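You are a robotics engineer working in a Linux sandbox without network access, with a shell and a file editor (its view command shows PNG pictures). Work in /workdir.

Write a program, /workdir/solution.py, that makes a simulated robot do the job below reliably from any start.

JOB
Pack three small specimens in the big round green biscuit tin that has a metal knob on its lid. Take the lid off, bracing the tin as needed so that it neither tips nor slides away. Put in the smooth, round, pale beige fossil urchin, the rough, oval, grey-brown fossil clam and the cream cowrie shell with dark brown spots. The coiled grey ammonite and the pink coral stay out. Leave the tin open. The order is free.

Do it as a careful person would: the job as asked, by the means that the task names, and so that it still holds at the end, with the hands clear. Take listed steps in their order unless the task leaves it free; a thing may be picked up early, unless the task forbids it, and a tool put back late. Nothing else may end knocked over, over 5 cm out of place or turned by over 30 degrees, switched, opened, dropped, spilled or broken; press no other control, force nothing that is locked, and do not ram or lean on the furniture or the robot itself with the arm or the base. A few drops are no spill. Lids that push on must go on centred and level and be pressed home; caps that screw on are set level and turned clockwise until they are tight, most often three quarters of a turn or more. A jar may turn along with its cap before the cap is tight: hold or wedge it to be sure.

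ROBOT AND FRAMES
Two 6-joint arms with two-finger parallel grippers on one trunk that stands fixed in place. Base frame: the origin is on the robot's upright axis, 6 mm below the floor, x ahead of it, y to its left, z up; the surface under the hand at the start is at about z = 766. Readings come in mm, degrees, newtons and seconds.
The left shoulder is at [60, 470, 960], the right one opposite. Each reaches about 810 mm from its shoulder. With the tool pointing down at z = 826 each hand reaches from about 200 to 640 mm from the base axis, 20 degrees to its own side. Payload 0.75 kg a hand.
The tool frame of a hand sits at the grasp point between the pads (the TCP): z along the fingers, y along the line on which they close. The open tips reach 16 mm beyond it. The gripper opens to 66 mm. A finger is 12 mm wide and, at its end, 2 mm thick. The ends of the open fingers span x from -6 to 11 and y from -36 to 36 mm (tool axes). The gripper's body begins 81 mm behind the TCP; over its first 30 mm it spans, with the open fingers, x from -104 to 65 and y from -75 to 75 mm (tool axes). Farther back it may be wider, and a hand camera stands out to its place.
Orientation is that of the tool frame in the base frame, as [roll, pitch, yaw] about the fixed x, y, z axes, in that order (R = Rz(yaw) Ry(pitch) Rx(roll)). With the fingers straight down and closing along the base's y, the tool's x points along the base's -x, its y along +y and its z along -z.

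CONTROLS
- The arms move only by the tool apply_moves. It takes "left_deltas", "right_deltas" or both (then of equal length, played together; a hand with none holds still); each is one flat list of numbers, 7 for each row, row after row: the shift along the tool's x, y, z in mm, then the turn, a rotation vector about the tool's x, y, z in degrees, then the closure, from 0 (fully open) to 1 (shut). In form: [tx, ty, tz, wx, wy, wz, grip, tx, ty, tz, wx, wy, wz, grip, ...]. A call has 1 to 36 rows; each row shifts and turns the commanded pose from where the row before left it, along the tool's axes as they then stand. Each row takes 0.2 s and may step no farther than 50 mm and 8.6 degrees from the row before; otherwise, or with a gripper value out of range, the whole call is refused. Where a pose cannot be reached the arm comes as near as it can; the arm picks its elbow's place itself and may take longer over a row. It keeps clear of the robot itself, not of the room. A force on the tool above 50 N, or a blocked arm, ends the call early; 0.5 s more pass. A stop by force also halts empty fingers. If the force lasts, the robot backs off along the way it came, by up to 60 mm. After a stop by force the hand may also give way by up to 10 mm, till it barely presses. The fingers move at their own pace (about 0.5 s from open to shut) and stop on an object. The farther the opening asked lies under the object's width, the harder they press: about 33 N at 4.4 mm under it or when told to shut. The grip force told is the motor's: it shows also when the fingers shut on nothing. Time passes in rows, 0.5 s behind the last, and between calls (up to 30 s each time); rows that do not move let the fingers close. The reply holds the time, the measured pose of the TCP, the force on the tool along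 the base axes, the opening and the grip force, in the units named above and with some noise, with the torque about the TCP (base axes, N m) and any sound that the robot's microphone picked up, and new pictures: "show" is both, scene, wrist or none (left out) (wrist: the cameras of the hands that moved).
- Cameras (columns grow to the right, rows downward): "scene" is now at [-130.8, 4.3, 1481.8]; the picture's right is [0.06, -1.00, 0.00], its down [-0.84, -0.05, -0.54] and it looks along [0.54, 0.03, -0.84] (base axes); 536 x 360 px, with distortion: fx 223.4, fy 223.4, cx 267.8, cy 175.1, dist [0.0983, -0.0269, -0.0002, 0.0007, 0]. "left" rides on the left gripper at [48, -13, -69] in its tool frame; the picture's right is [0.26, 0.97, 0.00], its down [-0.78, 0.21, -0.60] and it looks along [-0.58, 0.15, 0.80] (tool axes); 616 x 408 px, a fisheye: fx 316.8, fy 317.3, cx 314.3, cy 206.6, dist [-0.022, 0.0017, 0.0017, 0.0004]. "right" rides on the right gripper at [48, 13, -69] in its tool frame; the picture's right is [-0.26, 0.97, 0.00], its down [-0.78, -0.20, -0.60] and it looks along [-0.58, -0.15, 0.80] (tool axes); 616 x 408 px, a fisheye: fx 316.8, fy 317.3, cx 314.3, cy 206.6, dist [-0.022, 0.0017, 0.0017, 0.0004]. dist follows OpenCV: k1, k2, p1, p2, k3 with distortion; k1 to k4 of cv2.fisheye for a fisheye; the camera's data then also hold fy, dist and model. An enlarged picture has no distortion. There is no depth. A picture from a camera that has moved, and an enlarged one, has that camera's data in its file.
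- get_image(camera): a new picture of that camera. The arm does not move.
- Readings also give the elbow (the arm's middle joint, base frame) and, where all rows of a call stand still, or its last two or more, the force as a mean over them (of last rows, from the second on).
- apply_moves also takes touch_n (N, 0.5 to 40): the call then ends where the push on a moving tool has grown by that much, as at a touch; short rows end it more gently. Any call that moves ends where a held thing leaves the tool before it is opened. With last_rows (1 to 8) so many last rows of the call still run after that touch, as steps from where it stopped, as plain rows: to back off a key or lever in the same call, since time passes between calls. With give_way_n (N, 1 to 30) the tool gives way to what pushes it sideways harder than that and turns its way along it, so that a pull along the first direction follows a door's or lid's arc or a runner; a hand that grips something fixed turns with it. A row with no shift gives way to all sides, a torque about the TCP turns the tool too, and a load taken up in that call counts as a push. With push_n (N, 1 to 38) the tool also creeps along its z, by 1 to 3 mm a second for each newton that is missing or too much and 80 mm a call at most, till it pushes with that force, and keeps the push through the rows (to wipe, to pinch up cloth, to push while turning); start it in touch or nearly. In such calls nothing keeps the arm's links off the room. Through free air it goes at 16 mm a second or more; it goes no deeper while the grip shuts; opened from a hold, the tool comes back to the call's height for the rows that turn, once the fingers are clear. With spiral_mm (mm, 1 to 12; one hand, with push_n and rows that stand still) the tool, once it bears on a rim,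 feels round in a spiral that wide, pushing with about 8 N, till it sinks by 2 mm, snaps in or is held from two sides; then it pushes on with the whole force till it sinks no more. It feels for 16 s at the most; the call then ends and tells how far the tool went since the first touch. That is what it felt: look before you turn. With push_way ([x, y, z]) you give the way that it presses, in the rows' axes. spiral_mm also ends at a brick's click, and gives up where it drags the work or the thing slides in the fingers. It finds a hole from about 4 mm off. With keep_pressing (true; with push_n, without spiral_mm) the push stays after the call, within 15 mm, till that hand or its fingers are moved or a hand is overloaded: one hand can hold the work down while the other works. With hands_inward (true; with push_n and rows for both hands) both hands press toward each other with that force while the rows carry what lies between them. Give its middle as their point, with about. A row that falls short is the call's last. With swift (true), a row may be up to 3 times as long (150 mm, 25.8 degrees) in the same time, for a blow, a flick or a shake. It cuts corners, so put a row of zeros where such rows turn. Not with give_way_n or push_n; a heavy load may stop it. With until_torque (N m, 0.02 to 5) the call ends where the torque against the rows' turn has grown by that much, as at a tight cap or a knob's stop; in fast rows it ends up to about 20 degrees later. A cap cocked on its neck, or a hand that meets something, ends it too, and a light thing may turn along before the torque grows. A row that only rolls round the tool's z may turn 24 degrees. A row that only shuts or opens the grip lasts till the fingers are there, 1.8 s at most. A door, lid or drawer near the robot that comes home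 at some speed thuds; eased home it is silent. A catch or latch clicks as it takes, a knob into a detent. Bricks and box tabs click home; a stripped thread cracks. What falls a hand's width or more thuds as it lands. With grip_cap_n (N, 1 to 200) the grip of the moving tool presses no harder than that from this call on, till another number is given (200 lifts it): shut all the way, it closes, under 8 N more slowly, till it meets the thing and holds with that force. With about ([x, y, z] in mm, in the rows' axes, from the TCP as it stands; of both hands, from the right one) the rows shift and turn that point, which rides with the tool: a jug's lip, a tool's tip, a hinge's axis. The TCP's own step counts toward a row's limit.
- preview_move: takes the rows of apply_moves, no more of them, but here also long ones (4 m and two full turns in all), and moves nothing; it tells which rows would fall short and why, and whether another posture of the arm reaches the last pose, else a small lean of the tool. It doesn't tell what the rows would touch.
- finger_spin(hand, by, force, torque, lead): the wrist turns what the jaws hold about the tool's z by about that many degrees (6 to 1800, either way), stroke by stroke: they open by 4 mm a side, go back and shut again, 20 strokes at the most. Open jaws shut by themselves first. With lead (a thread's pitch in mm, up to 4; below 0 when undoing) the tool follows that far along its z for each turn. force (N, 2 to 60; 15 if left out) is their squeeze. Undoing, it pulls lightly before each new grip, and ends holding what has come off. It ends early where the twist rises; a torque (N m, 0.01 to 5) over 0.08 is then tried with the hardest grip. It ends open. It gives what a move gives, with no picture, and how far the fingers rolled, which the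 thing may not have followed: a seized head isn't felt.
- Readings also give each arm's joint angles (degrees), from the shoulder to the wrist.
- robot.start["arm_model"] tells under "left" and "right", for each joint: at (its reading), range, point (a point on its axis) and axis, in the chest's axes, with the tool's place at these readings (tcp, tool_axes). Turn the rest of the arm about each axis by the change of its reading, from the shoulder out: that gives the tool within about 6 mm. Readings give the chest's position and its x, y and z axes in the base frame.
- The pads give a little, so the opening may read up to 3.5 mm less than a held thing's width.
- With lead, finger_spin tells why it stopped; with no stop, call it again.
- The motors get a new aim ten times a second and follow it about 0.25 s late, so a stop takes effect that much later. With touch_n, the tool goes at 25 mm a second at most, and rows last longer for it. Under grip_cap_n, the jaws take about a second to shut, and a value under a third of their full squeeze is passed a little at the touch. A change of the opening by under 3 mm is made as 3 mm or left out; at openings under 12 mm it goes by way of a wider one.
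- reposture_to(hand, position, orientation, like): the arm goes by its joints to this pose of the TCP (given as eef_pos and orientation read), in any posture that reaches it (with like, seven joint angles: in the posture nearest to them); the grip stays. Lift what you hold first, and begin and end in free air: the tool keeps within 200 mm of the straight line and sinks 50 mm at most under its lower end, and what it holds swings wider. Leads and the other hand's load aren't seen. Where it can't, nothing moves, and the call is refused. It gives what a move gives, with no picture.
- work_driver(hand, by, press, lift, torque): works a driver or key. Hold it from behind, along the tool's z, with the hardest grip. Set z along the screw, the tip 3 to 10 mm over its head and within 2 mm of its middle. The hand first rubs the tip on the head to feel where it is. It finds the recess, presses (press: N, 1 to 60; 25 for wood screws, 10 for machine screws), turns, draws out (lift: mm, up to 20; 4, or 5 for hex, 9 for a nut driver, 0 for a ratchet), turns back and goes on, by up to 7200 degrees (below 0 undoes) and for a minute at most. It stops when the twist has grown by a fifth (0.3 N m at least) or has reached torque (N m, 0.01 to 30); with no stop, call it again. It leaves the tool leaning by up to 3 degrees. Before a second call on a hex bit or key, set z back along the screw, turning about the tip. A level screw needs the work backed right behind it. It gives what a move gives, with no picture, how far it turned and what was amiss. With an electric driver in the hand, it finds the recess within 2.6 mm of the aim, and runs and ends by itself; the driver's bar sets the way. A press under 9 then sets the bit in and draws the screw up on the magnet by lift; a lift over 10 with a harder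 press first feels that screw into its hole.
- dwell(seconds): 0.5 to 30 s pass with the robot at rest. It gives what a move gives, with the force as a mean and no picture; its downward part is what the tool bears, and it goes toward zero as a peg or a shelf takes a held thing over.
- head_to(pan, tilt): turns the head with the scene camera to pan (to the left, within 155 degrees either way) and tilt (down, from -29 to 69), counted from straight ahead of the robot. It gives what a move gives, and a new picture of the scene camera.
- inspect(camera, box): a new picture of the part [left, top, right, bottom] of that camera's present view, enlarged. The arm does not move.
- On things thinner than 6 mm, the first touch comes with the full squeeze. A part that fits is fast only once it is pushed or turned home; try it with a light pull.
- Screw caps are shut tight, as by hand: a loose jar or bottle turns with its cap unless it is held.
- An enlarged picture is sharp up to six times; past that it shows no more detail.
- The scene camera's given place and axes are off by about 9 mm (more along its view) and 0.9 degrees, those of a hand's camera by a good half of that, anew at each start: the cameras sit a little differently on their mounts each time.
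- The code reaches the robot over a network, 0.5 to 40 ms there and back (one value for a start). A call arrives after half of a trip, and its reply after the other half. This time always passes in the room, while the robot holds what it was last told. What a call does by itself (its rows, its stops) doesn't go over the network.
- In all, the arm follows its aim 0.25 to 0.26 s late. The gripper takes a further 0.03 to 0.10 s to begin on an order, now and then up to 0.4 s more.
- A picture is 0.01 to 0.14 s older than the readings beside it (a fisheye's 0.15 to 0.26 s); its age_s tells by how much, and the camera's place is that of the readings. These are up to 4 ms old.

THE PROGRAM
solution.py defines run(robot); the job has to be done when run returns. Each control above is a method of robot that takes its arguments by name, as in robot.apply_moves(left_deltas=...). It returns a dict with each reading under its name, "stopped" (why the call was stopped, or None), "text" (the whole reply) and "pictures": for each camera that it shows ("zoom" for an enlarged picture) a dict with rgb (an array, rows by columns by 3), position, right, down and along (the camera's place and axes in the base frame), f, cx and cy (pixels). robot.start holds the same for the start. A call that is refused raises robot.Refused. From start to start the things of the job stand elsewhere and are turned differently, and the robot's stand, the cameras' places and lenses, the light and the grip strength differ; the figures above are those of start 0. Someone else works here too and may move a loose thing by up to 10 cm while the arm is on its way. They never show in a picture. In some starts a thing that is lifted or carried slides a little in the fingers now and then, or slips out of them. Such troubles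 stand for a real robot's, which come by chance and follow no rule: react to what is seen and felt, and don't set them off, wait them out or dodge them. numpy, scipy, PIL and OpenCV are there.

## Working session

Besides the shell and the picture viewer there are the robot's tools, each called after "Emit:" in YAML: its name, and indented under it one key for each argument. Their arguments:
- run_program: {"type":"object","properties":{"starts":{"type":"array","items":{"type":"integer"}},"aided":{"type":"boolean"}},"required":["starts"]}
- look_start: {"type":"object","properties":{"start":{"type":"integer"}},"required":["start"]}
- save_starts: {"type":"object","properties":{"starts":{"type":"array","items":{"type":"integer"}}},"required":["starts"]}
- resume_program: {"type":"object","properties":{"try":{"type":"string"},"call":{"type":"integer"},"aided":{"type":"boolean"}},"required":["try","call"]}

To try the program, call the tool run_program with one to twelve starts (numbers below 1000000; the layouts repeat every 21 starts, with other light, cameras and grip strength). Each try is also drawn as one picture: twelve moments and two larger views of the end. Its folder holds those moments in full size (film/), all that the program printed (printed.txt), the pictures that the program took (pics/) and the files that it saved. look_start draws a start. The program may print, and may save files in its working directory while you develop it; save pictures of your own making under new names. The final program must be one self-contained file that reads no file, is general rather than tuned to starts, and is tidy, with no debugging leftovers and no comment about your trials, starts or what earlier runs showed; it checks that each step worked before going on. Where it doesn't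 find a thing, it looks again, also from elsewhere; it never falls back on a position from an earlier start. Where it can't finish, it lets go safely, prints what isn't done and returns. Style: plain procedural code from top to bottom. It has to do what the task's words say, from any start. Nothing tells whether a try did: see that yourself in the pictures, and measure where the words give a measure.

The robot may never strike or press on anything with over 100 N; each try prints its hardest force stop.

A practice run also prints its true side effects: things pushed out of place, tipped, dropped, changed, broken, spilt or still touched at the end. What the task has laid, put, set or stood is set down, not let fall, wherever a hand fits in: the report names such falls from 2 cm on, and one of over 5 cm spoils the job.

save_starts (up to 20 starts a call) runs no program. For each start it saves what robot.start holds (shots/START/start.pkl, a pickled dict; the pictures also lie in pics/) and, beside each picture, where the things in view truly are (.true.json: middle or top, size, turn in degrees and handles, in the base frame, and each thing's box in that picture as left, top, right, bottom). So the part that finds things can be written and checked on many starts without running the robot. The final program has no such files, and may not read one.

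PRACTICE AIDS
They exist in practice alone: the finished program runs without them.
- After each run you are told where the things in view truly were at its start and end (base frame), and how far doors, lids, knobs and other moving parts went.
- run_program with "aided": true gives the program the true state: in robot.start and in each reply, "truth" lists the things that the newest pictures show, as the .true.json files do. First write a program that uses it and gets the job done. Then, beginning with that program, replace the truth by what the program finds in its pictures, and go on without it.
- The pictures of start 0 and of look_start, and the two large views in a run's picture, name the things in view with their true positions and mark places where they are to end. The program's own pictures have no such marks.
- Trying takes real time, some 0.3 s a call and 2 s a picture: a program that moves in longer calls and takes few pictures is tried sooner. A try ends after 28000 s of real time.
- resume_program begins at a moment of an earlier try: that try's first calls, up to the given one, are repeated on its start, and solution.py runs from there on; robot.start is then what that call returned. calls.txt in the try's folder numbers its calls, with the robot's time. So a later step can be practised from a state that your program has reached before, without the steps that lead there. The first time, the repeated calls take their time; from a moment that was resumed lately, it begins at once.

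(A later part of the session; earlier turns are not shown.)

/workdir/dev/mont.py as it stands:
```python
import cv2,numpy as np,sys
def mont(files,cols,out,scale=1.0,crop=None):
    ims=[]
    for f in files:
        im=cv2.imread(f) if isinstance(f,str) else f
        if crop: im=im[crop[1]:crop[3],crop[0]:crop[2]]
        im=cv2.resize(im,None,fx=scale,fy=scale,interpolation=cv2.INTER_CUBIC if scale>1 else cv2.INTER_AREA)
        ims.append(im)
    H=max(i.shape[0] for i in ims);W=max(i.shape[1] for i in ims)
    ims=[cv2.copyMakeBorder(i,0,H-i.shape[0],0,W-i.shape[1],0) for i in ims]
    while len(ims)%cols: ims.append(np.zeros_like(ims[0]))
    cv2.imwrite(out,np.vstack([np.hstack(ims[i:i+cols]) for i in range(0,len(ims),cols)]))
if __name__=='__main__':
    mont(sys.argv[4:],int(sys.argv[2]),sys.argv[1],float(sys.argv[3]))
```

View /workdir/pics/m1.png

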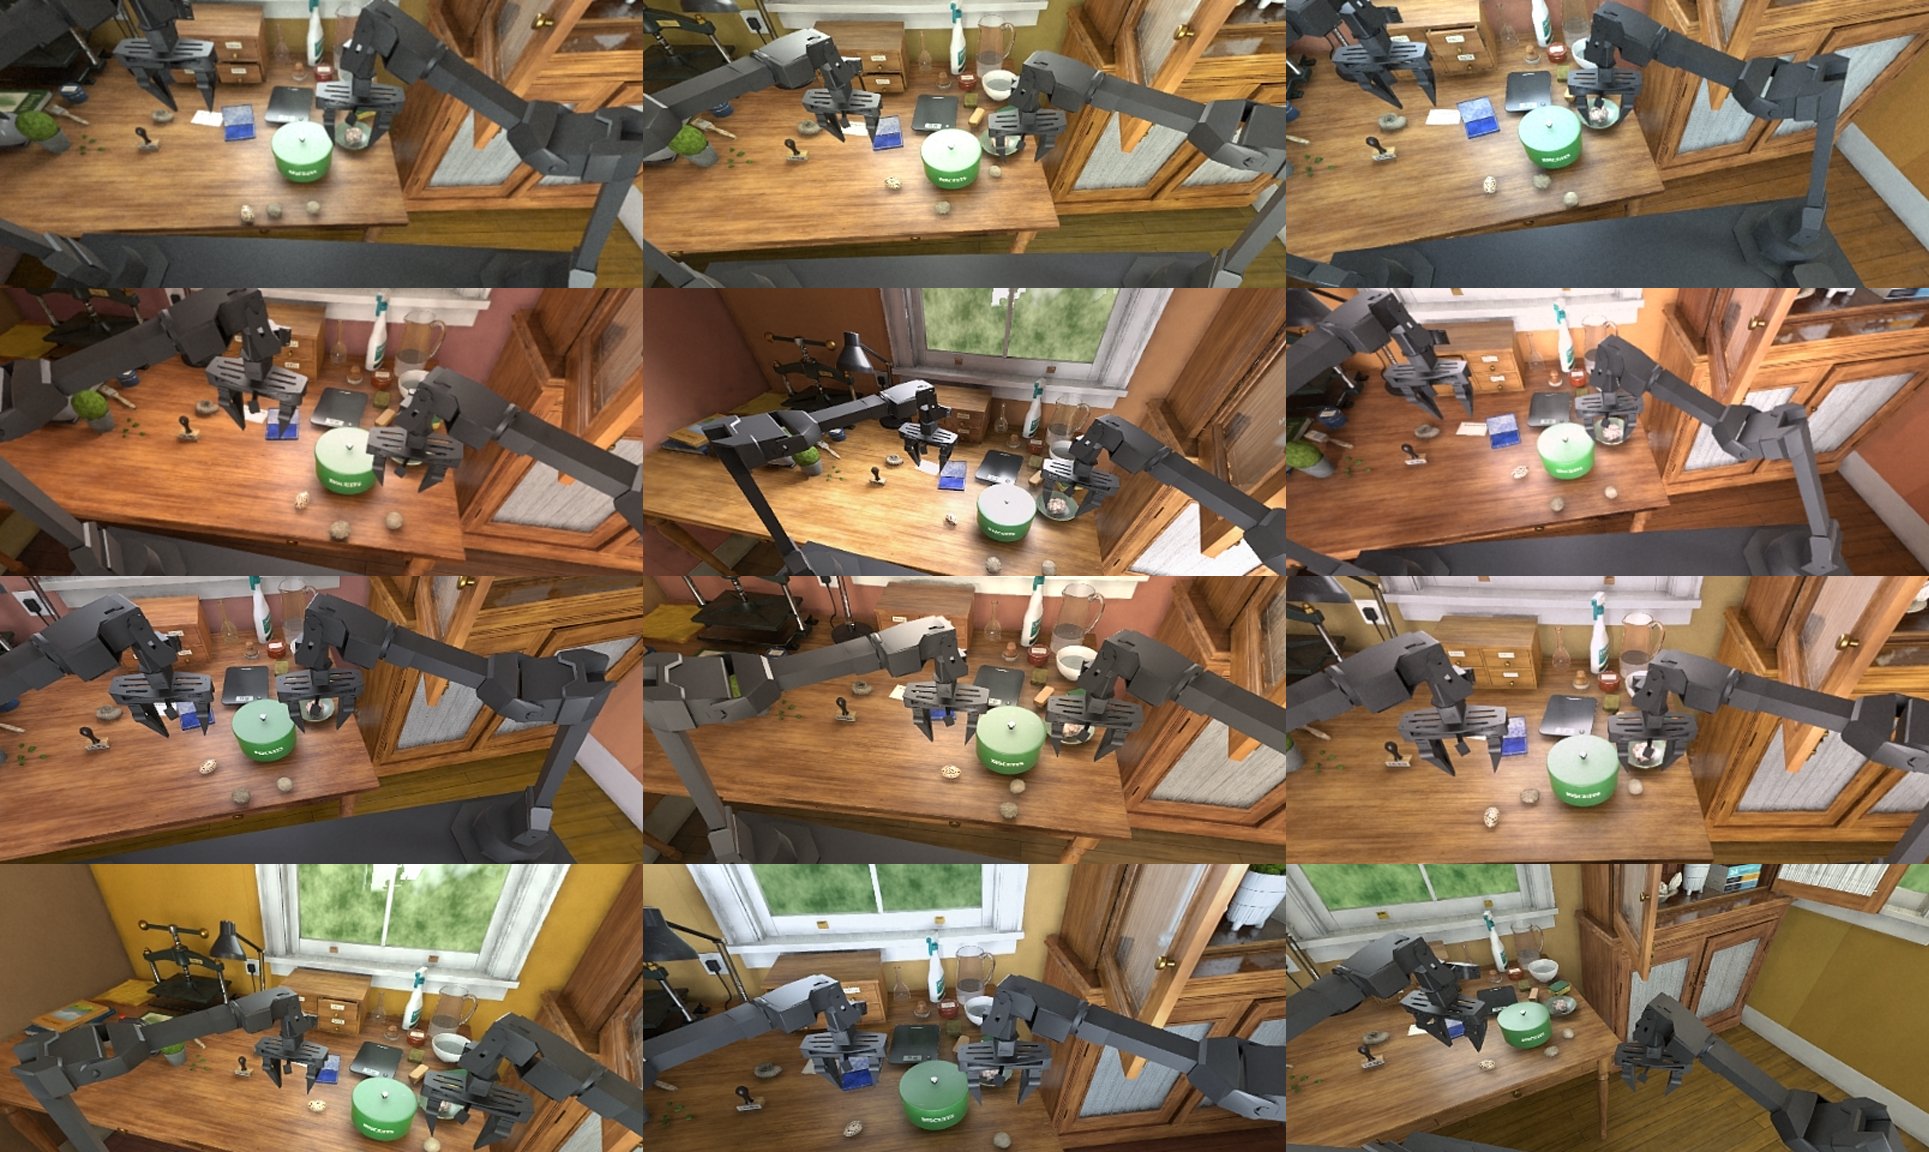

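View /workdir/pics/m2.png

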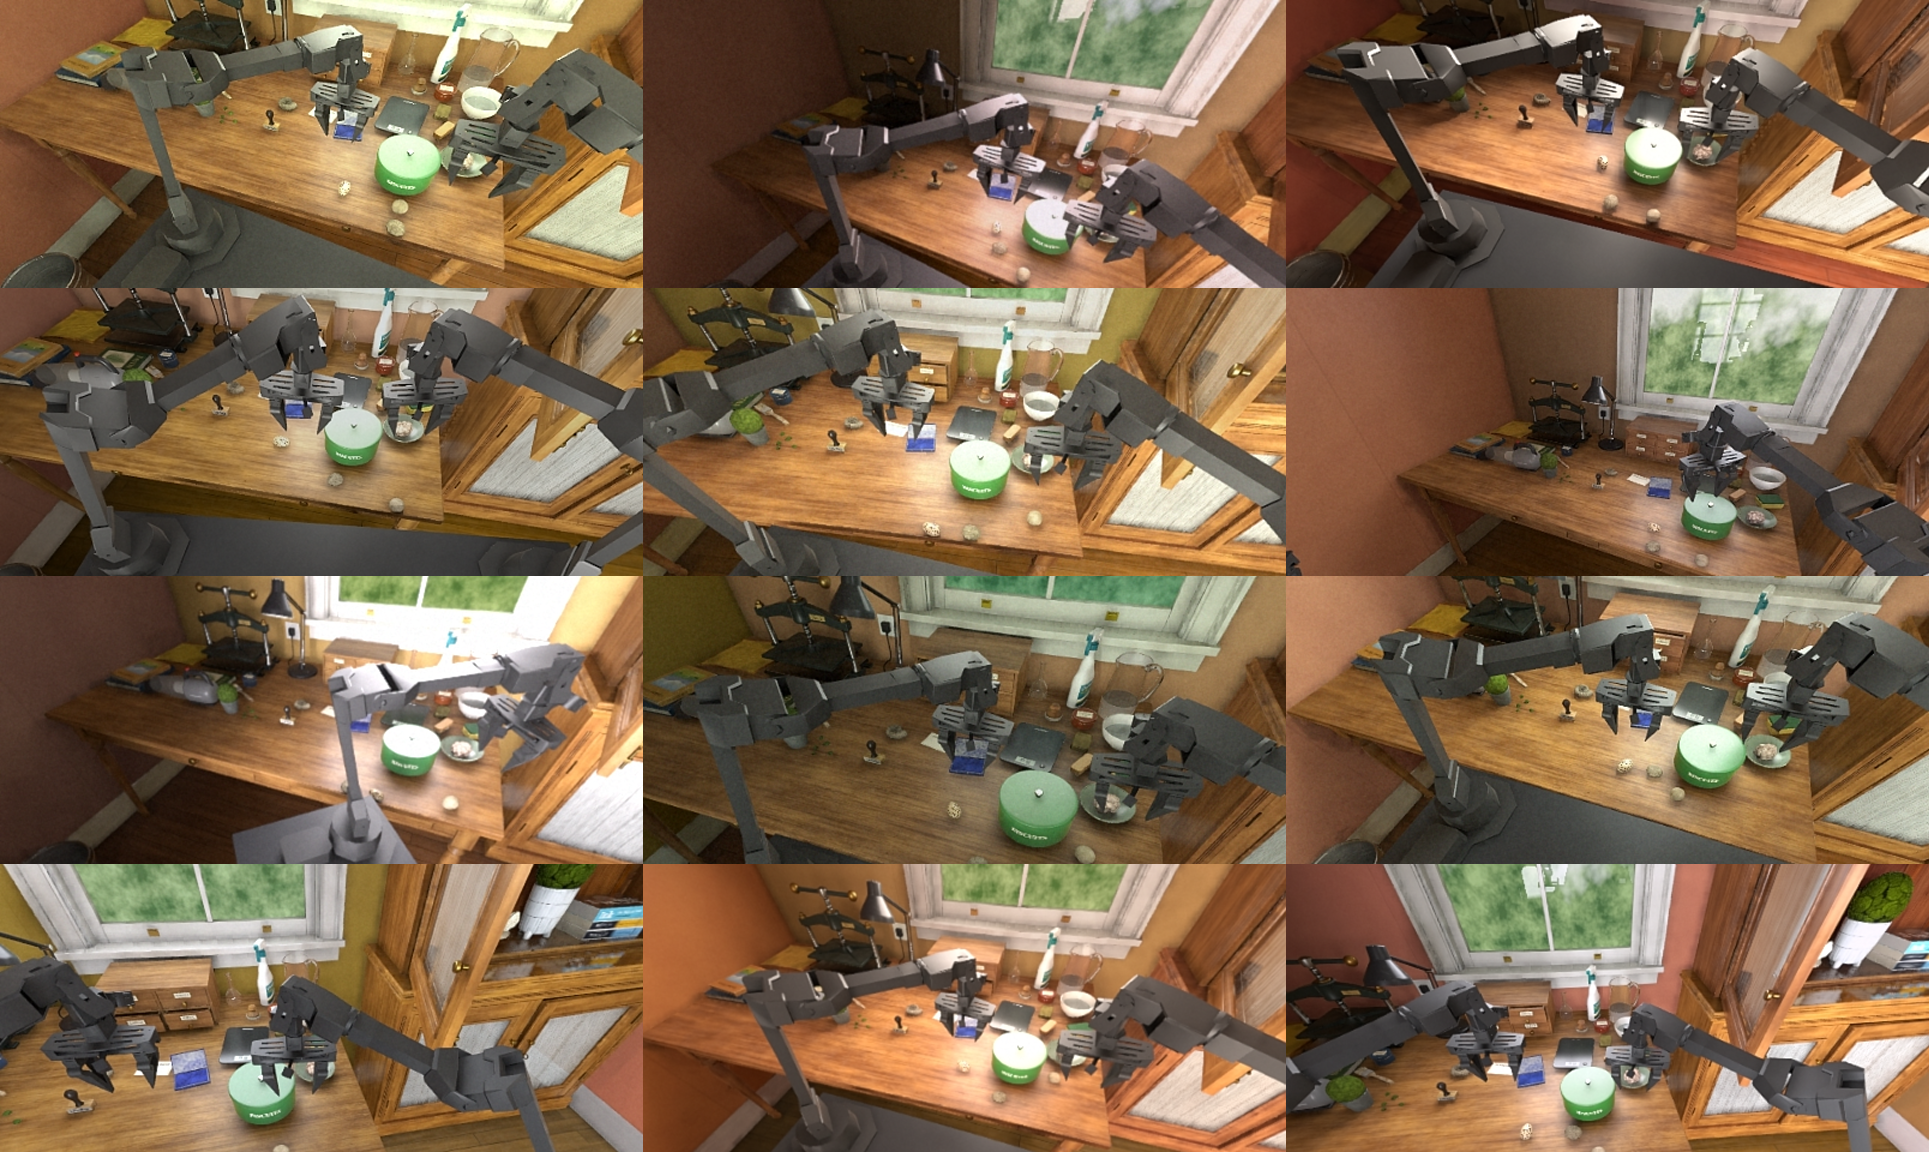

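```bash
cd /workdir; cat shots/1/pics/000_*.true.json | head -c 3000; echo; cat > dev/tab.py <<'E'
import json,pickle,numpy as np
for s in range(40):
    T={}
    for c in ('scene','left','right'):
        for t in json.load(open(f'shots/{s}/pics/000_{c}.true.json'))['things']:
            if 'size' in t or t['name'] not in T: T[t['name']]=t
    d=pickle.load(open(f'shots/{s}/start.pkl','rb'))
    p=d['pictures']['scene']
    I=lambda v:[int(x) for x in v]
    print(s,'L',I(d['left_eef_pos']),'R',I(d['right_eef_pos']),d['head pan, tilt'],I(p['position']),p['f'],p['rgb'].shape[:2],d['pictures']['left']['f'])
    print('    ',' | '.join(f"{n.split()[-1]} {I(t['centre'])} {I(t.get('size',[]))} {t.get('yaw')} {t.get('tilt') or ''}" for n,t in sorted(T.items())).replace(', ',','))
E
python3 dev/tab.py | sed 's/\.0\b//g'
```

```text
{"time_s": 0.0, "things": [{"name": "round tin", "centre": [549.0, 31.0, 800.0], "size": [196.0, 196.0, 85.0], "yaw": -88.0, "tilt": 0, "foot_top_z": [757.0, 842.0], "box": [70, 54, 200, 142]}, {"name": "fossil urchin", "centre": [517.0, -115.0, 772.0], "size": [44.0, 41.0, 30.0], "yaw": 55.0, "tilt": 0, "foot_top_z": [757.0, 787.0], "box": [32, 96, 55, 129]}, {"name": "fossil clam", "centre": [371.0, 62.0, 768.0], "size": [53.0, 47.0, 23.0], "yaw": 101.0, "tilt": 0, "foot_top_z": [757.0, 780.0], "box": [118, -24, 178, 31]}, {"name": "cowrie shell", "centre": [474.0, 228.0, 770.0], "size": [60.0, 38.0, 26.0], "yaw": 68.0, "tilt": 0, "foot_top_z": [757.0, 784.0], "box": [254, 83, 306, 125]}, {"name": "lid", "centre": [549.0, 31.0, 845.0], "size": [202.0, 202.0, 34.0], "yaw": -88.0, "tilt": 0, "foot_top_z": [828.0, 862.0], "handles": [[549.0, 31.0, 857.0]], "box": [36, 69, 169, 163]}, {"name": "door bolt", "centre": [418.0, -453.0, 1030.0], "handles":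 [[408.0, -451.0, 1037.0]], "moves": "slides", "axis": [0.0, 0.0, -1.0], "now": 0.0, "shut_open": [0.0, 18.0]}, {"name": "ink pad", "centre": [675.0, 271.0, 764.0], "size": [110.0, 72.0, 13.0], "yaw": -79.0, "tilt": 0, "foot_top_z": [757.0, 770.0], "box": [252, 218, 328, 256]}, {"name": "right table drawer", "centre": [499.0, 160.0, 668.0], "handles": [[306.0, 153.0, 684.0]], "moves": "slides", "axis": [-1.0, -0.04, 0.0], "now": 0.0, "shut_open": [0.0, 290.0]}, {"name": "pink coral", "centre": [651.0, -147.0, 785.0], "size": [64.0, 56.0, 44.0], "yaw": -58.0, "tilt": 0, "foot_top_z": [763.0, 807.0]}, {"name": "specimen dish", "centre": [650.0, -145.0, 773.0], "size": [150.0, 146.0, 32.0], "yaw": -88.0, "tilt": 0, "foot_top_z": [757.0, 789.0], "box": [19, 152, 41, 166]}, {"name": "ink pad lid", "centre": [750.0, 285.0, 777.0], "handles": [[781.0, 291.0, 786.0]], "moves": "turns", "axis": [-0.19, 0.98, 0.0], "pivot": [712.0, 278.0, 769.0], "now": 164.9, "shut_open": [0.0, 172.0], "box": [256, 257, 327, 295]}, {"name": "rubber stamp", "centre": [600.0, 563.0, 796.0], "size": [62.0, 30.0, 78.0], "yaw": -88.0, "tilt": 0, "foot_top_z": [757.0, 835.0], "box": [486, 219, 501, 231]}]}{"time_s": 0.0, "things": [{"name": "round tin", "centre": [549.0, 31.0, 800.0], "size": [196.0, 196.0, 85.0], "yaw": -88.0, "tilt": 0, "foot_top_z": [757.0, 842.0], "box": [420, 100, 555, 227]}, {"name": "fossil urchin", "centre": [517.0, -115.0, 772.0], "size": [44.0, 41.0, 30.0], "yaw": 55.0, "tilt": 0, "foot_top_z": [757.0, 787.0], "box": [366, 166, 402, 201]}, {"name": "fossil clam", "centre": [371.0, 62.0, 768.0], "size": [53.0, 47.0, 23.0], "yaw": 101.0, "tilt": 0, "foot_top_z": [757.0, 780.0], "box": [483, 16, 539, 73]}, {"name": "cowrie shell", "centre": [474.0, 228.0, 770.0], "size": [60.0,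 38.0, 26.0], "yaw": 68.0, "tilt": 0, "foot_top_z": [757.0, 784.0], "box": [585, 91, 620, 130]}, {"name": "lid", "centre": [549.0, 31.0, 845.0], "size": [202.0, 202.0, 34.0], "yaw": -88.0, "tilt": 0, "foot_top_z": [828.0, 862.0], "handle
0 L [323, 266, 1124] R [286, -49, 1079] [3.2, 57.5] [-130, 4, 1481] 223.4 (360, 536) 316.8
     shell [287,233,779] [59,38,26] 28  | clam [305,154,777] [53,47,23] 62  | urchin [315,35,781] [45,41,30] 70  | lid [519,80,854] [202,202,34] -86  | tin [519,80,808] [196,196,85] -86 
1 L [399, 250, 1027] R [327, -132, 1027] [-0.7, 55.8] [-128, 0, 1484] 229.5 (360, 536) 316.8
     shell [474,228,770] [60,38,26] 68  | bolt [418,-453,1030] [] None  | clam [371,62,768] [53,47,23] 101  | urchin [517,-115,772] [44,41,30] 55  | pad [675,271,764] [110,72,13] -79  | lid [750,285,777] [] None  | lid [549,31,845] [202,202,34] -88  | coral [651,-147,785] [64,56,44] -58  | drawer [499,160,668] [] None  | tin [549,31,800] [196,196,85] -88  | stamp [600,563,796] [62,30,78] -88  | dish [650,-145,773] [150,146,32] -88 
2 L [399, 333, 1067] R [346, -70, 1026] [-8.3, 60.7] [-135, -10, 1477] 226.7 (360, 536) 316.8
     shell [381,290,770] [58,37,26] 3  | clam [375,132,770] [60,53,26] 70  | urchin [291,45,774] [50,47,34] 161  | pad [636,334,764] [110,72,13] -75  | lid [708,352,783] [] None  | lid [525,87,846] [202,202,34] -84  | coral [638,-85,785] [64,56,43] -54  | drawer [467,212,668] [] None  | tin [525,87,800] [196,196,85] -84  | stamp [543,621,797] [62,30,78] -84  | dish [637,-83,774] [150,146,32] -84 
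3 L [280, 217, 1122] R [285, -51, 1038] [12.7, 52.4] [-126, 18, 1488] 264.1 (360, 536) 316.8
     shell [392,189,783] [59,38,26] -11  | bolt [426,-404,1042] [] None  | clam [317,67,782] [58,51,25] 133  | urchin [373,-69,786] [49,46,33] 169  | lid [543,84,858] [202,202,34] -86  | coral [650,-92,796] [61,54,42] -56  | tin [543,84,812] [196,196,85] -86  | dish [649,-90,785] [144,141,31] -86 
4 L [395, 283, 1039] R [344, -79, 1037] [17.5, 45.5] [-121, 27, 1499] 211.7 (360, 536) 316.8
     card [688,436,769] [110,70,0] -98  | shell [423,237,781] [56,36,25] -127  | clam [292,54,780] [55,49,24] 22  | urchin [334,-109,784] [47,43,31] 14  | pad [610,301,775] [110,72,13] -78  | lid [682,317,796] [] None  | lid [490,59,856] [202,202,34] -87  | coral [596,-117,796] [64,56,43] -57  | tin [490,59,811] [196,196,85] -87  | stamp [528,592,807] [62,30,78] -87  | dish [595,-115,784] [149,145,32] -87  | button [682,81,787] [] None 
5 L [400, 322, 1077] R [352, -37, 1025] [-4.3, 55.6] [-128, -5, 1484] 212.2 (360, 536) 316.8
     shell [475,269,770] [63,40,28] -58  | clam [329,132,767] [53,47,23] -12  | urchin [364,-48,771] [45,41,30] 42  | pad [646,346,762] [110,72,13] -75  | lid [719,365,778] [] None  | lid [535,99,844] [202,202,34] -84  | coral [648,-73,784] [64,56,43] -54  | drawer [477,224,666] [] None  | tin [535,99,798] [196,196,85] -84  | dish [648,-71,772] [150,146,32] -84 
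6 L [303, 185, 1076] R [279, -78, 1073] [-10.3, 56.6] [-130, -13, 1483] 230.2 (360, 536) 316.8
     shell [453,255,779] [57,36,25] 129  | clam [328,155,778] [55,49,24] 61  | urchin [345,25,782] [47,43,31] 66  | lid [547,62,854] [202,202,34] -88  | drawer [498,191,677] [] None  | tin [547,62,809] [196,196,85] -88 
7 L [328, 133, 1030] R [334, -115, 1031] [11.3, 54.2] [-128, 15, 1486] 271.2 (360, 536) 316.8
     shell [442,164,773] [57,37,25] -83  | bolt [457,-472,1033] [] None  | clam [347,-14,771] [53,46,23] 98  | urchin [427,-27,775] [44,41,30] 166  | lid [570,17,848] [202,202,34] -86  | coral [678,-158,788] [64,56,44] -56  | drawer [515,143,670] [] None  | tin [570,17,802] [196,196,85] -86  | dish [677,-156,776] [151,147,32] -86 
8 L [313, 166, 1065] R [321, -149, 1036] [-7.3, 49.2] [-121, -10, 1493] 281.2 (360, 536) 316.8
     shell [418,215,778] [56,36,25] -179  | bolt [342,-496,1038] [] None  | clam [482,121,777] [54,48,23] 94  | urchin [484,-172,781] [46,42,31] 24  | lid [532,-32,853] [202,202,34] -95  | coral [611,-222,793] [64,56,43] -65  | drawer [498,102,676] [] None  | tin [532,-32,808] [196,196,85] -95  | dish [611,-220,781] [149,145,32] -95 
9 L [343, 238, 1057] R [276, -88, 1090] [17.7, 40] [-116, 28, 1508] 248.7 (360, 536) 316.8
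     shell [550,255,779] [62,40,27] 104  | bolt [438,-441,1038] [] None  | clam [389,72,778] [56,49,24] -42  | urchin [499,-117,781] [47,44,32] 180  | lid [576,42,853] [202,202,34] -89  | drawer [527,171,676] [] None  | tin [576,42,808] [196,196,85] -89 
10 L [370, 194, 1024] R [280, -78, 1056] [-3.5, 44.9] [-116, -5, 1500] 271.3 (360, 536) 316.8
     shell [450,282,765] [54,35,24] 134  | clam [303,86,765] [54,48,24] -13  | urchin [386,-122,769] [46,43,31] 111  | pad [648,301,760] [110,72,13] -76  | lid [721,319,776] [] None  | lid [535,55,841] [202,202,34] -85  | drawer [478,180,664] [] None  | tin [535,55,796] [196,196,85] -85 
11 L [276, 419, 1092] R [290, 9, 1027] [12, 46.4] [-120, 18, 1497] 229.5 (360, 536) 316.8
     shell [500,599,772] [58,37,26] 111  | clam [621,397,771] [56,49,24] 146  | urchin [738,364,774] [47,44,32] 12  | tin [718,533,801] [196,196,85] -50 
12 L [372, 191, 1028] R [271, -103, 1094] [23, 56] [-135, 30, 1483] 227.5 (360, 536) 316.8
     shell [413,184,770] [57,37,25] -175  | clam [333,-13,770] [58,51,25] -104  | urchin [412,-6,774] [49,45,33] -78  | pad [679,268,764] [110,72,13] -76  | lid [563,23,845] [202,202,34] -85  | drawer [507,149,668] [] None  | tin [563,23,800] [196,196,85] -85 
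13 L [308, 174, 1100] R [286, -42, 1049] [29, 45.4] [-128, 43, 1499] 204.6 (360, 536) 316.8
     shell [483,226,767] [56,36,25] 33  | clam [396,178,767] [56,49,24] -82  | urchin [334,69,771] [47,44,32] -156  | lid [558,48,843] [202,202,34] -86  | tin [558,48,797] [196,196,85] -86 
14 L [372, 190, 1028] R [341, -95, 1026] [14.8, 60.1] [-136, 18, 1478] 204 (360, 536) 316.8
     shell [476,187,771] [61,39,27] -156  | clam [314,114,770] [57,50,25] -174  | urchin [298,-34,774] [48,44,32] 137  | pad [664,251,764] [110,72,13] -82  | lid [526,18,846] [202,202,34] -91  | coral [619,-165,785] [63,55,43] -61  | drawer [482,149,668] [] None  | tin [526,18,800] [196,196,85] -91  | dish [618,-163,773] [147,143,31] -91 
15 L [280, 75, 1096] R [314, -161, 1067] [4.6, 58.7] [-132, 6, 1480] 212.1 (360, 536) 316.8
     shell [529,204,783] [62,40,27] 81  | bolt [339,-515,1043] [] None  | clam [372,-5,782] [54,48,23] -67  | urchin [286,-202,785] [46,42,31] -139  | lid [540,-55,858] [202,202,34] -97  | coral [615,-247,797] [62,55,42] -67  | tin [540,-55,812] [196,196,85] -97  | dish [614,-245,785] [147,143,31] -97 
16 L [324, 264, 1099] R [278, -80, 1086] [14, 50.9] [-125, 20, 1491] 236.3 (360, 536) 316.8
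     shell [299,209,781] [58,37,26] 75  | bolt [451,-376,1041] [] None  | clam [315,91,780] [55,49,24] 74  | urchin [414,-86,784] [47,43,31] -11  | lid [547,116,856] [202,202,34] -84  | tin [547,116,811] [196,196,85] -84 
17 L [395, 470, 1036] R [335, -442, 1130] [-18.6, 35.8] [-114, -31, 1515] 221.7 (360, 536) 316.8
     shell [602,-477,777] [57,36,25] 31  | clam [507,-426,776] [55,48,24] 66  | urchin [390,-557,780] [46,43,31] -170  | lid [563,-697,852] [202,202,34] -133  | tin [563,-697,807] [196,196,85] -133 
18 L [345, 417, 1080] R [289, 10, 1032] [70, 45.6] [-176, 84, 1499] 243.8 (360, 536) 316.8
     shell [228,649,776] [56,36,25] 114  | bolt [694,360,1037] [] None  | clam [155,715,777] [59,52,25] 56  | urchin [428,532,780] [50,46,33] -142  | lid [427,785,852] [202,202,34] -41  | tin [427,785,806] [196,196,85] -41 
19 L [371, 192, 1020] R [335, -113, 1020] [19.1, 47.1] [-123, 28, 1496] 276.9 (360, 536) 316.8
     shell [432,259,763] [55,35,24] 37  | clam [284,143,763] [56,49,24] -25  | urchin [403,-96,766] [47,44,32] 73  | pad [619,280,757] [110,72,13] -80  | lid [693,293,769] [] None  | lid [486,44,838] [202,202,34] -89  | coral [583,-137,777] [61,54,42] -59  | tin [486,44,793] [196,196,85] -89  | dish [583,-135,766] [144,140,31] -89 
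20 L [272, 100, 1057] R [312, -167, 1068] [17.8, 57.4] [-134, 23, 1481] 212.4 (360, 536) 316.8
     shell [379,135,777] [62,40,28] 145  | clam [389,33,775] [54,48,23] 87  | urchin [322,-55,779] [45,42,30] -138  | pad [612,119,770] [110,72,13] -81  | lid [476,-115,852] [202,202,34] -90  | coral [571,-297,790] [60,53,41] -60  | tin [476,-115,806] [196,196,85] -90  | dish [570,-295,779] [142,138,30] -90 
21 L [310, 280, 1093] R [289, -14, 1057] [-8, 44.6] [-117, -12, 1500] 241.9 (360, 536) 316.8
     shell [287,233,779] [59,38,26] 28  | bolt [404,-409,1039] [] None  | clam [305,154,777] [53,47,23] 62  | urchin [316,35,781] [45,41,30] 70  | lid [519,79,854] [202,202,34] -86  | coral [627,-96,792] [61,53,41] -56  | tin [519,79,808] [196,196,85] -86 
22 L [371, 194, 1027] R [266, -114, 1064] [17.2, 50.8] [-126, 25, 1491] 197.5 (360, 536) 316.8
     shell [474,228,770] [60,38,26] 68  | bolt [418,-453,1030] [] None  | clam [371,62,768] [53,47,23] 101  | urchin [517,-115,772] [44,41,30] 55  | pad [676,271,764] [110,72,13] -79  | lid [549,31,845] [202,202,34] -88  | drawer [499,159,668] [] None  | tin [549,31,800] [196,196,85] -88 
23 L [322, 267, 1086] R [347, -59, 1026] [1, 43.8] [-115, 1, 1501] 214.3 (360, 536) 316.8
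     shell [381,290,770] [58,37,26] 3  | clam [375,132,770] [60,53,26] 70  | urchin [291,45,774] [50,47,34] 161  | lid [525,87,846] [202,202,34] -84  | coral [638,-85,785] [64,56,43] -54  | drawer [467,212,668] [] None  | tin [525,87,800] [196,196,85] -84  | dish [637,-83,774] [150,146,32] -84 
24 L [364, 205, 1040] R [273, -98, 1084] [3, 43.3] [-115, 4, 1502] 266 (360, 536) 316.8
     shell [392,189,783] [59,38,26] -11  | clam [317,67,782] [58,51,25] 133  | urchin [373,-69,786] [49,46,33] 169  | pad [663,327,776] [110,72,13] -77  | lid [543,84,858] [202,202,34] -86  | drawer [489,211,680] [] None  | tin [543,84,812] [196,196,85] -86 
25 L [314, 164, 1082] R [278, -81, 1095] [-13.8, 54.5] [-129, -19, 1485] 213.3 (360, 536) 316.8
     shell [424,237,781] [56,36,25] -127  | bolt [380,-387,1041] [] None  | clam [292,54,780] [55,49,24] 22  | urchin [334,-109,784] [47,43,31] 14  | pad [611,301,775] [110,72,13] -78  | lid [490,59,856] [202,202,34] -87  | coral [596,-117,796] [64,56,43] -57  | tin [490,59,811] [196,196,85] -87 
26 L [300, 187, 1097] R [352, -30, 1024] [1.8, 51.4] [-123, 2, 1490] 247 (360, 536) 316.8
     shell [475,269,770] [63,40,28] -58  | bolt [436,-393,1029] [] None  | clam [329,132,767] [53,47,23] -12  | urchin [364,-48,771] [45,41,30] 42  | lid [535,99,844] [202,202,34] -84  | coral [648,-73,784] [64,56,43] -54  | tin [535,99,798] [196,196,85] -84  | dish [648,-71,772] [150,146,32] -84 
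27 L [301, 187, 1093] R [286, -48, 1090] [24, 40.4] [-120, 38, 1507] 202.7 (360, 536) 316.8
     shell [453,255,779] [57,36,25] 129  | bolt [413,-422,1039] [] None  | clam [328,155,778] [55,49,24] 61  | urchin [345,25,782] [47,43,31] 66  | lid [547,62,854] [202,202,34] -88  | tin [547,62,809] [196,196,85] -88 
28 L [270, 105, 1076] R [323, -143, 1031] [-0.6, 58] [-131, 0, 1481] 211.3 (360, 536) 316.8
     shell [442,164,773] [57,37,25] -83  | bolt [457,-472,1033] [] None  | clam [347,-14,771] [53,46,23] 98  | urchin [427,-27,775] [44,41,30] 166  | lid [570,17,848] [202,202,34] -86  | coral [678,-158,788] [64,56,44] -56  | tin [570,17,802] [196,196,85] -86  | dish [677,-156,776] [151,147,32] -86 
29 L [334, 117, 1035] R [339, -99, 1035] [-14, 45] [-119, -21, 1500] 215 (360, 536) 316.8
     shell [418,215,778] [56,36,25] -179  | clam [482,121,777] [54,48,23] 94  | urchin [484,-172,781] [46,42,31] 24  | pad [688,190,772] [110,72,13] -86  | lid [532,-32,853] [202,202,34] -95  | coral [611,-222,793] [64,56,43] -65  | drawer [498,102,676] [] None  | tin [532,-32,808] [196,196,85] -95  | dish [610,-220,781] [149,145,32] -95 
30 L [318, 156, 1035] R [328, -134, 1057] [2.6, 54.9] [-127, 3, 1485] 271.4 (360, 536) 316.8
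     shell [550,255,779] [62,40,27] 104  | bolt [438,-441,1038] [] None  | clam [389,72,778] [56,49,24] -42  | urchin [499,-117,781] [47,44,32] 180  | lid [576,42,853] [202,202,34] -89  | coral [675,-138,791] [60,53,41] -59  | drawer [527,171,676] [] None  | tin [576,42,808] [196,196,85] -89 
31 L [358, 216, 1024] R [332, -122, 1023] [12.2, 45] [-118, 19, 1499] 248.7 (360, 536) 316.8
     shell [450,283,765] [54,35,24] 134  | bolt [430,-436,1026] [] None  | clam [303,86,765] [54,48,24] -13  | urchin [386,-122,769] [46,43,31] 111  | pad [648,301,760] [110,72,13] -76  | lid [535,55,841] [202,202,34] -85  | coral [646,-118,780] [61,53,41] -55  | drawer [478,180,664] [] None  | tin [535,55,796] [196,196,85] -85  | dish [645,-116,769] [143,140,31] -85 
32 L [357, 475, 1072] R [395, -469, 1036] [38.6, 49.2] [-139, 53, 1493] 214.7 (360, 536) 316.8
     shell [500,599,772] [58,37,26] 111  | clam [621,397,771] [56,49,24] 146  | urchin [738,364,774] [47,44,32] 12  | lid [718,533,847] [202,202,34] -50  | tin [718,533,801] [196,196,85] -50 
33 L [301, 186, 1108] R [278, -80, 1048] [15.3, 46.6] [-121, 23, 1497] 267.5 (360, 536) 316.8
     shell [413,184,770] [57,37,25] -175  | clam [333,-13,770] [58,51,25] -104  | urchin [412,-6,774] [49,45,33] -78  | lid [563,23,845] [202,202,34] -85  | tin [563,23,800] [196,196,85] -85 
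34 L [283, 212, 1119] R [338, -102, 1023] [12.9, 59.8] [-135, 16, 1478] 208.8 (360, 536) 316.8
     shell [483,226,767] [56,36,25] 33  | clam [396,178,767] [56,49,24] -82  | urchin [334,69,771] [47,44,32] -156  | lid [558,48,843] [202,202,34] -86  | coral [667,-127,781] [61,53,41] -56  | tin [558,48,797] [196,196,85] -86  | dish [666,-125,770] [142,139,30] -86 
35 L [318, 155, 1028] R [283, -66, 1074] [25, 43.5] [-123, 38, 1502] 197.1 (360, 536) 316.8
     shell [476,187,771] [61,39,27] -156  | clam [314,114,770] [57,50,25] -174  | urchin [298,-34,774] [48,44,32] 137  | pad [664,251,764] [110,72,13] -82  | lid [526,18,846] [202,202,34] -91  | drawer [482,149,668] [] None  | tin [526,18,800] [196,196,85] -91 
36 L [322, 146, 1040] R [270, -104, 1088] [13.8, 46.2] [-120, 21, 1498] 257 (360, 536) 316.8
     shell [529,204,783] [62,40,27] 81  | bolt [339,-515,1043] [] None  | clam [372,-5,782] [54,48,23] -67  | urchin [286,-202,785] [46,42,31] -139  | lid [540,-55,858] [202,202,34] -97  | drawer [510,79,680] [] None  | tin [540,-55,812] [196,196,85] -97 
37 L [347, 233, 1083] R [339, -98, 1038] [13.3, 45.6] [-119, 20, 1499] 267.4 (360, 536) 316.8
     shell [299,209,781] [58,37,26] 75  | clam [315,91,780] [55,49,24] 74  | urchin [414,-86,784] [47,43,31] -11  | lid [547,116,856] [202,202,34] -84  | coral [662,-55,796] [64,56,44] -54  | drawer [488,241,679] [] None  | tin [547,116,811] [196,196,85] -84  | dish [661,-52,785] [150,147,32] -84 
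38 L [290, -6, 1032] R [344, -442, 1141] [-40.7, 37.2] [-133, -63, 1512] 265.5 (360, 536) 316.8
     shell [602,-477,777] [57,36,25] 31  | clam [507,-426,776] [55,48,24] 66  | urchin [390,-557,780] [46,43,31] -170  | lid [563,-697,852] [202,202,34] -133  | tin [563,-697,807] [196,196,85] -133 
39 L [302, 452, 1165] R [395, -470, 1036] [64.4, 38.9] [-165, 86, 1509] 230.6 (360, 536) 316.8
     shell [228,649,776] [56,36,25] 114  | bolt [694,360,1037] [] None  | clam [155,715,777] [59,52,25] 56  | urchin [428,532,780] [50,46,33] -142  | tin [427,785,806] [196,196,85] -41 
```

```bash
cd /workdir; python3 -c "
import sys;sys.path.insert(0,'dev')
from mont import *
mont([f'shots/{s}/pics/000_{c}.png' for s in (32,38,39) for c in ('scene','left','right')],3,'pics/m1.png',1.0)
"
```

```text
(no output)
```

View /workdir/pics/m1.png

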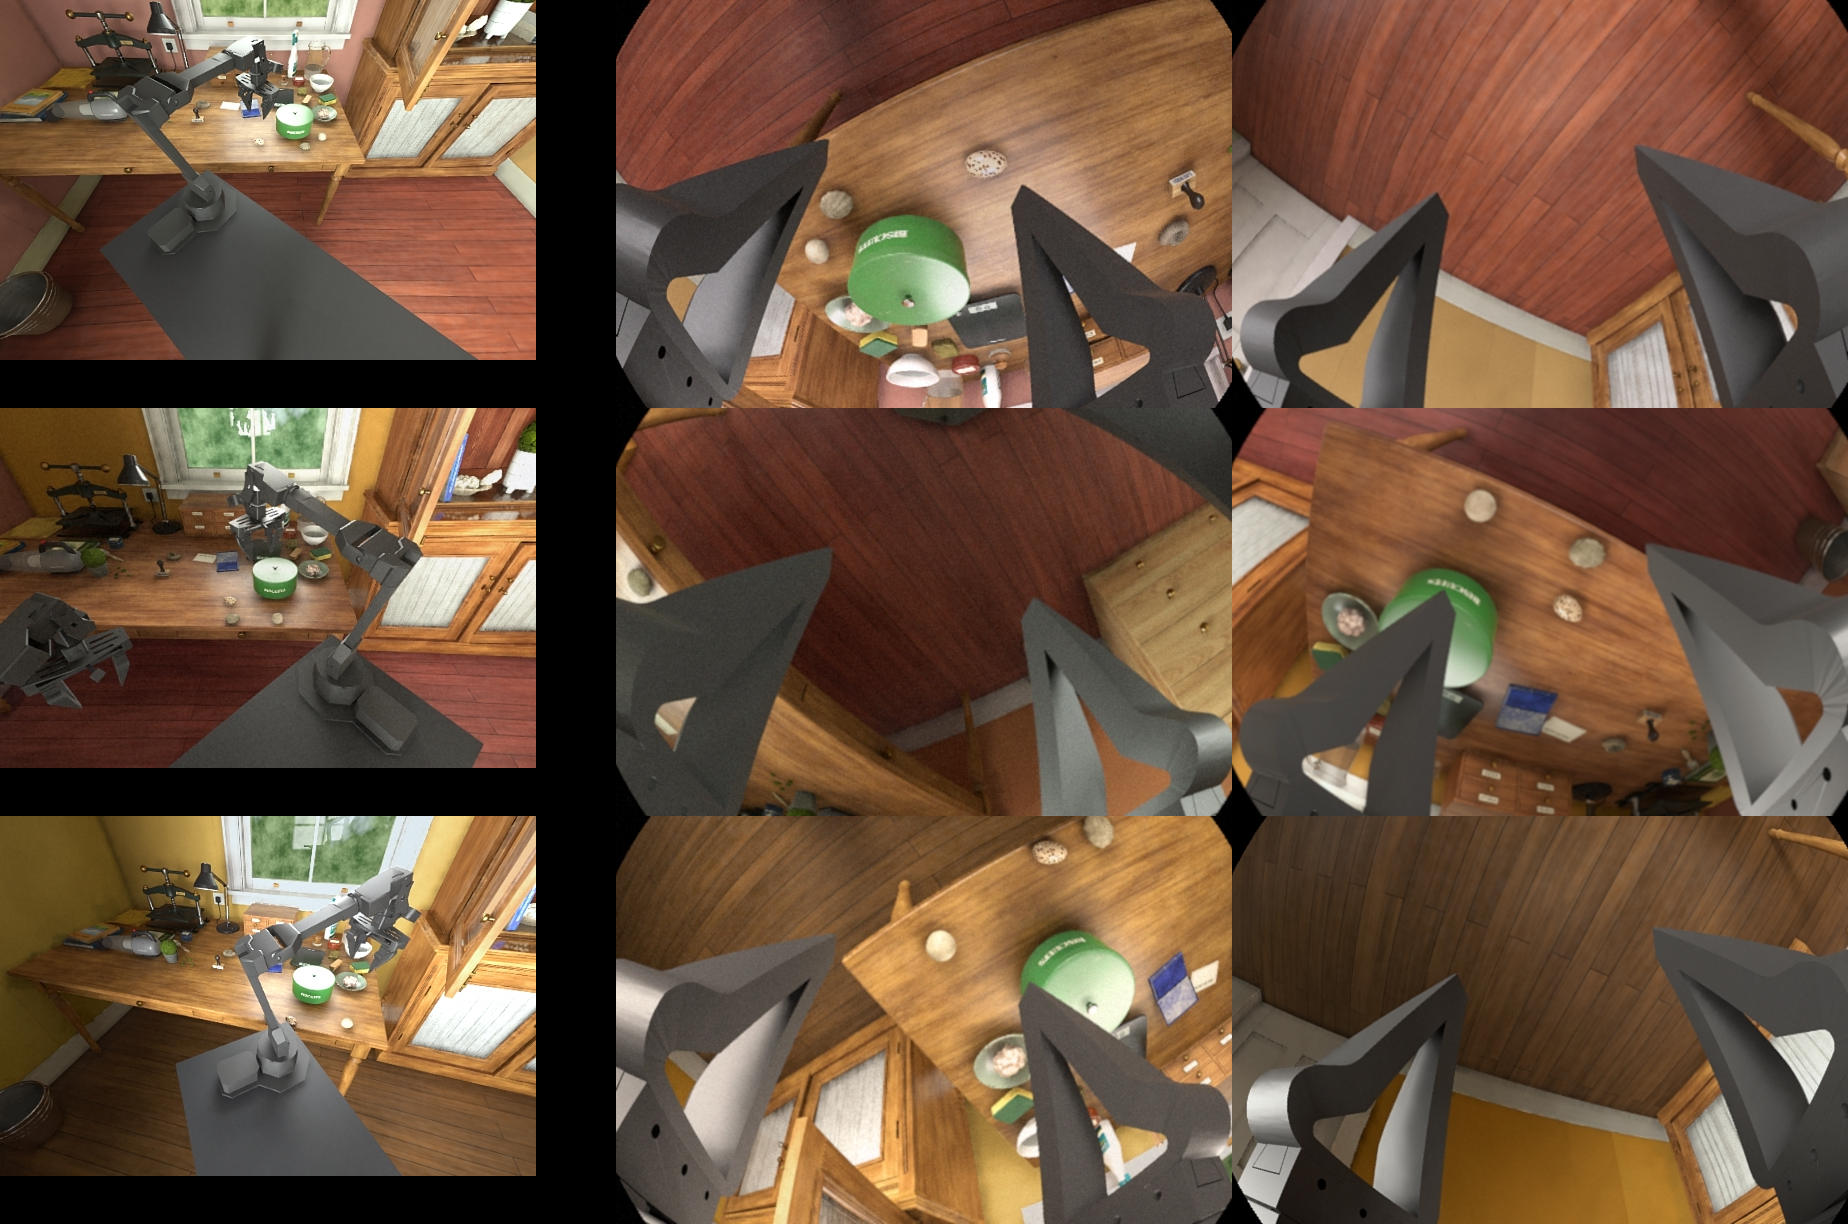

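```bash
cd /workdir; cat > dev/lib0.py <<'E'
import numpy as np, cv2, pickle, time
from scipy.spatial.transform import Rotation as Rot
from scipy.optimize import least_squares

def rv(v): return Rot.from_rotvec(np.radians(v)).as_matrix()
def rlog(R): return np.degrees(Rot.from_matrix(R).as_rotvec())
def pose(r,h): return np.array(r[h+'_eef_pos'],float), Rot.from_euler('xyz',r[h+'_orientation'],degrees=True).as_matrix()
def fk(m,q,chest=np.array([0,0,960.])):
    R=np.eye(3);t=np.zeros(3);pts=[];ax=[]
    for i in range(7):
        p=np.array(m['point'][i]);a=np.array(m['axis'][i])
        pts.append(R@p+t+chest);ax.append(R@a)
        if np.linalg.norm(a)<.5: continue
        Ri=rv(a/np.linalg.norm(a)*(q[i]-m['at'][i]))
        t=t+R@(p-Ri@p);R=R@Ri
    return R@np.array(m['tcp'])+t+chest, R@np.array(m['tool_axes']).T, np.array(pts),np.array(ax)
SH={'left':np.array([60,470,960.]),'right':np.array([60,-470,960.])}
DOWN=np.diag([-1.,1,-1])
def toolR(h,p,tilt,spin=0):
    az=np.degrees(np.arctan2(p[1]-SH[h][1],p[0]-SH[h][0]))
    return rv([0,0,az])@rv([0,-tilt,0])@rv([0,0,spin])@DOWN
S={'log':[]}
def begin(robot):
    S['robot']=robot;S['r']=robot.start
    S['cmd']={h:pose(robot.start,h) for h in SH};S['grip']={h:0. for h in SH}
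    S['log'].append(('start',None,robot.start))
def note(tag,h,r):
    S['r']=r;S['log'].append((tag,{k:(v[0].copy(),v[1].copy()) for k,v in S['cmd'].items()},r))
    if h:
        p,R=pose(r,h);c,Rc=S['cmd'][h]
        print(len(S['log'])-1,tag,'t%.1f'%r['time'],'p',p.round(1),'err',(p-c).round(1),rlog(R@Rc.T).round(1),'F',r[h+'_wrist_force'],'g',r[h+'_grip_width'],r[h+'_grip_force'],r['stopped'])
    return r
def move(h,p=None,R=None,grip=None,step=30,turn=7,hold=0,tag='',**kw):
    p0,R0=S['cmd'][h]
    p=p0 if p is None else np.array(p,float);R=R0 if R is None else R
    if grip is not None:S['grip'][h]=grip
    w=rlog(R0.T@R);n=int(max(1,np.ceil(np.linalg.norm(p-p0)/step),np.ceil(np.linalg.norm(w)/turn)))
    rows=[]
    for i in range(n):
        rows+=list((R0@rv(w*i/n)).T@(p-p0)/n)+list(w/n)+[S['grip'][h]]
    rows+=([0]*6+[S['grip'][h]])*hold
    r=S['robot'].apply_moves(**{h+'_deltas':[float(x) for x in rows]},**kw)
    S['cmd'][h]=(p,R)
    return note(tag,h,r)
def dump(): pickle.dump(S['log'],open('log.pkl','wb'))
def camR(c): return np.array([c['right'],c['down'],c['along']],float).T
def project(c,P):
    X=(np.atleast_2d(P)-c['position'])@camR(c)
    m=c.get('model');d=c.get('dist')
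    if m=='fisheye':
        r=np.hypot(X[:,0],X[:,1])+1e-9;t=np.arctan2(r,X[:,2])
        u=X[:,:2]*(t*(1+d[0]*t**2+d[1]*t**4+d[2]*t**6+d[3]*t**8)/r)[:,None]
    else:
        u=X[:,:2]/X[:,2:]
        if d is not None:
            r2=(u**2).sum(1);u=u*(1+d[0]*r2+d[1]*r2**2)[:,None]
    return u*[c['f'],c.get('fy',c['f'])]+[c['cx'],c['cy']]
E
python3 - <<'E'
import sys;sys.path.insert(0,'/workdir/dev')
from lib0 import *
np.set_printoptions(suppress=True,precision=2)
d=pickle.load(open('/workdir/shots/0/start.pkl','rb'))
for h in SH:
  m=d['arm_model'][h]
  for q in ([0,0,0,90,0,0,0],[0,0,0,2,0,0,0]):
    p,R,pts,ax=fk(m,q);print(h,q,p,R,np.hstack([pts,ax]),sep='\n')
for s in (1,2,17,18):
  e=pickle.load(open(f'/workdir/shots/{s}/start.pkl','rb'))
  for h in SH:
    p,R,_,_=fk(d['arm_model'][h],e[h+'_joint angles']);P,RR=pose(e,h);print(p-P,rlog(R@RR.T))
E
```

```text
left
[0, 0, 0, 90, 0, 0, 0]
[ 619.21  470.03 1260.19]
[[ 0.  0.  1.]
 [-0.  1. -0.]
 [-1. -0.  0.]]
[[  60.    470.    911.9     0.      0.     -1.  ]
 [  60.    470.    960.     -0.      1.      0.  ]
 [  60.    470.    960.      0.      0.      0.  ]
 [ 119.58  470.   1260.03   -0.      1.      0.  ]
 [ 319.57  470.01 1260.     -1.     -0.     -0.  ]
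 [ 419.5   470.03 1260.05    0.      1.      0.  ]
 [ 524.21  470.01 1260.12   -1.      0.     -0.  ]]
left
[0, 0, 0, 2, 0, 0, 0]
[ 136.85  470.02 1759.36]
[[ 1.    0.    0.03]
 [-0.    1.   -0.  ]
 [-0.03  0.    1.  ]]
[[  60.    470.    911.9     0.      0.     -1.  ]
 [  60.    470.    960.     -0.      1.      0.  ]
 [  60.    470.    960.      0.      0.      0.  ]
 [ 119.58  470.   1260.03   -0.      1.      0.  ]
 [ 126.59  470.01 1459.89   -0.03   -0.     -1.  ]
 [ 130.03  470.03 1559.77   -0.      1.      0.  ]
 [ 133.61  470.01 1664.41   -0.03    0.     -1.  ]]
right
[0, 0, 0, 90, 0, 0, 0]
[ 619.29 -469.97 1260.  ]
[[ 0. -0.  1.]
 [ 0.  1.  0.]
 [-1.  0.  0.]]
[[  60.   -470.    912.      0.      0.      1.  ]
 [  60.   -470.    960.     -0.      1.      0.  ]
 [  60.   -470.    960.      0.      0.      0.  ]
 [ 119.56 -470.04 1260.     -0.      1.     -0.  ]
 [ 319.59 -470.01 1260.01    1.     -0.     -0.  ]
 [ 419.57 -469.95 1259.97   -0.      1.     -0.  ]
 [ 524.28 -470.   1259.93    1.      0.     -0.  ]]
right
[0, 0, 0, 2, 0, 0, 0]
[ 137.01 -469.98 1759.43]
[[ 1.   -0.    0.03]
 [ 0.    1.    0.  ]
 [-0.03 -0.    1.  ]]
[[  60.   -470.    912.      0.      0.      1.  ]
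 [  60.   -470.    960.     -0.      1.      0.  ]
 [  60.   -470.    960.      0.      0.      0.  ]
 [ 119.56 -470.04 1260.     -0.      1.     -0.  ]
 [ 126.54 -470.02 1459.91    0.03   -0.      1.  ]
 [ 130.07 -469.96 1559.83    0.      1.     -0.  ]
 [ 133.76 -470.01 1664.47    0.03    0.      1.  ]]
[0.42 0.17 0.06] [ 0.02 -0.04  0.04]
[-0.02 -0.1  -0.14] [-0.05 -0.01 -0.05]
[-0.42 -0.12 -0.36] [0.03 0.04 0.05]
[-0.41  0.22  0.09] [-0.06  0.02  0.06]
[ 0.08 -0.16  0.  ] [0.   0.05 0.05]
[ 0.28 -0.32  0.21] [-0.06 -0.05 -0.05]
[0.09 0.56 0.18] [ 0.02 -0.08  0.05]
[ 0.01  0.31 -0.54] [-0.01 -0.02  0.05]
```

```bash
cd /workdir; cat > dev/e1.py <<'E'
def zoom_at(P,half,tag='zoom'):
    c=S['scene'];u=project(c,P)[0]
    b=[u[0]-half*1.49,u[1]-half,u[0]+half*1.49,u[1]+half]
    return note(tag,None,S['robot'].inspect(camera='scene',box=[int(round(x)) for x in b]))
def run(robot):
    np.set_printoptions(suppress=True)
    begin(robot)
    T={t['name']:t for t in robot.start['truth']} if isinstance(robot.start['truth'],list) else robot.start['truth']
    print(T)
    r=note('head',None,robot.head_to(pan=12,tilt=48));S['scene']=r['pictures']['scene']
    print(r['text'])
    h='left'
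    move('right',[300,-300,1100],tag='park')
    p=np.array([330,200,1100.])
    for sp in (0,90,180):
        r=move(h,p,rv([0,0,-sp])@DOWN,tag='spin',show='wrist')
        zoom_at(p+[0,0,80],55)
    print(r['text'])
    r=move(h,[400,200,1000],rv([0,0,-90])@rv([0,-90,0])@rv([0,0,-50])@DOWN,tag='side',show='wrist')
    zoom_at([400,280,1000],50)
    r=move(h,[400,200,1000],rv([0,0,-90])@rv([0,-90,0])@rv([0,0,40])@DOWN,tag='side',show='wrist')
    zoom_at([400,280,1000],50)
    move(h,[330,450,1050],DOWN,tag='away')
    k=np.array(T['lid']['handles'][0])
    zoom_at(k,30);zoom_at(k,10);zoom_at(T['fossil clam']['centre'],30)
    R=toolR(h,k,25)
    for d in (200,120,70,40):
        r=move(h,k-R[:,2]*d,R,tag='app',show='wrist',hold=2)
    for i in range(3): move(h,tag='still')
    dump()
E
cat dev/lib0.py dev/e1.py > solution.py
```

```text
(no output)
```

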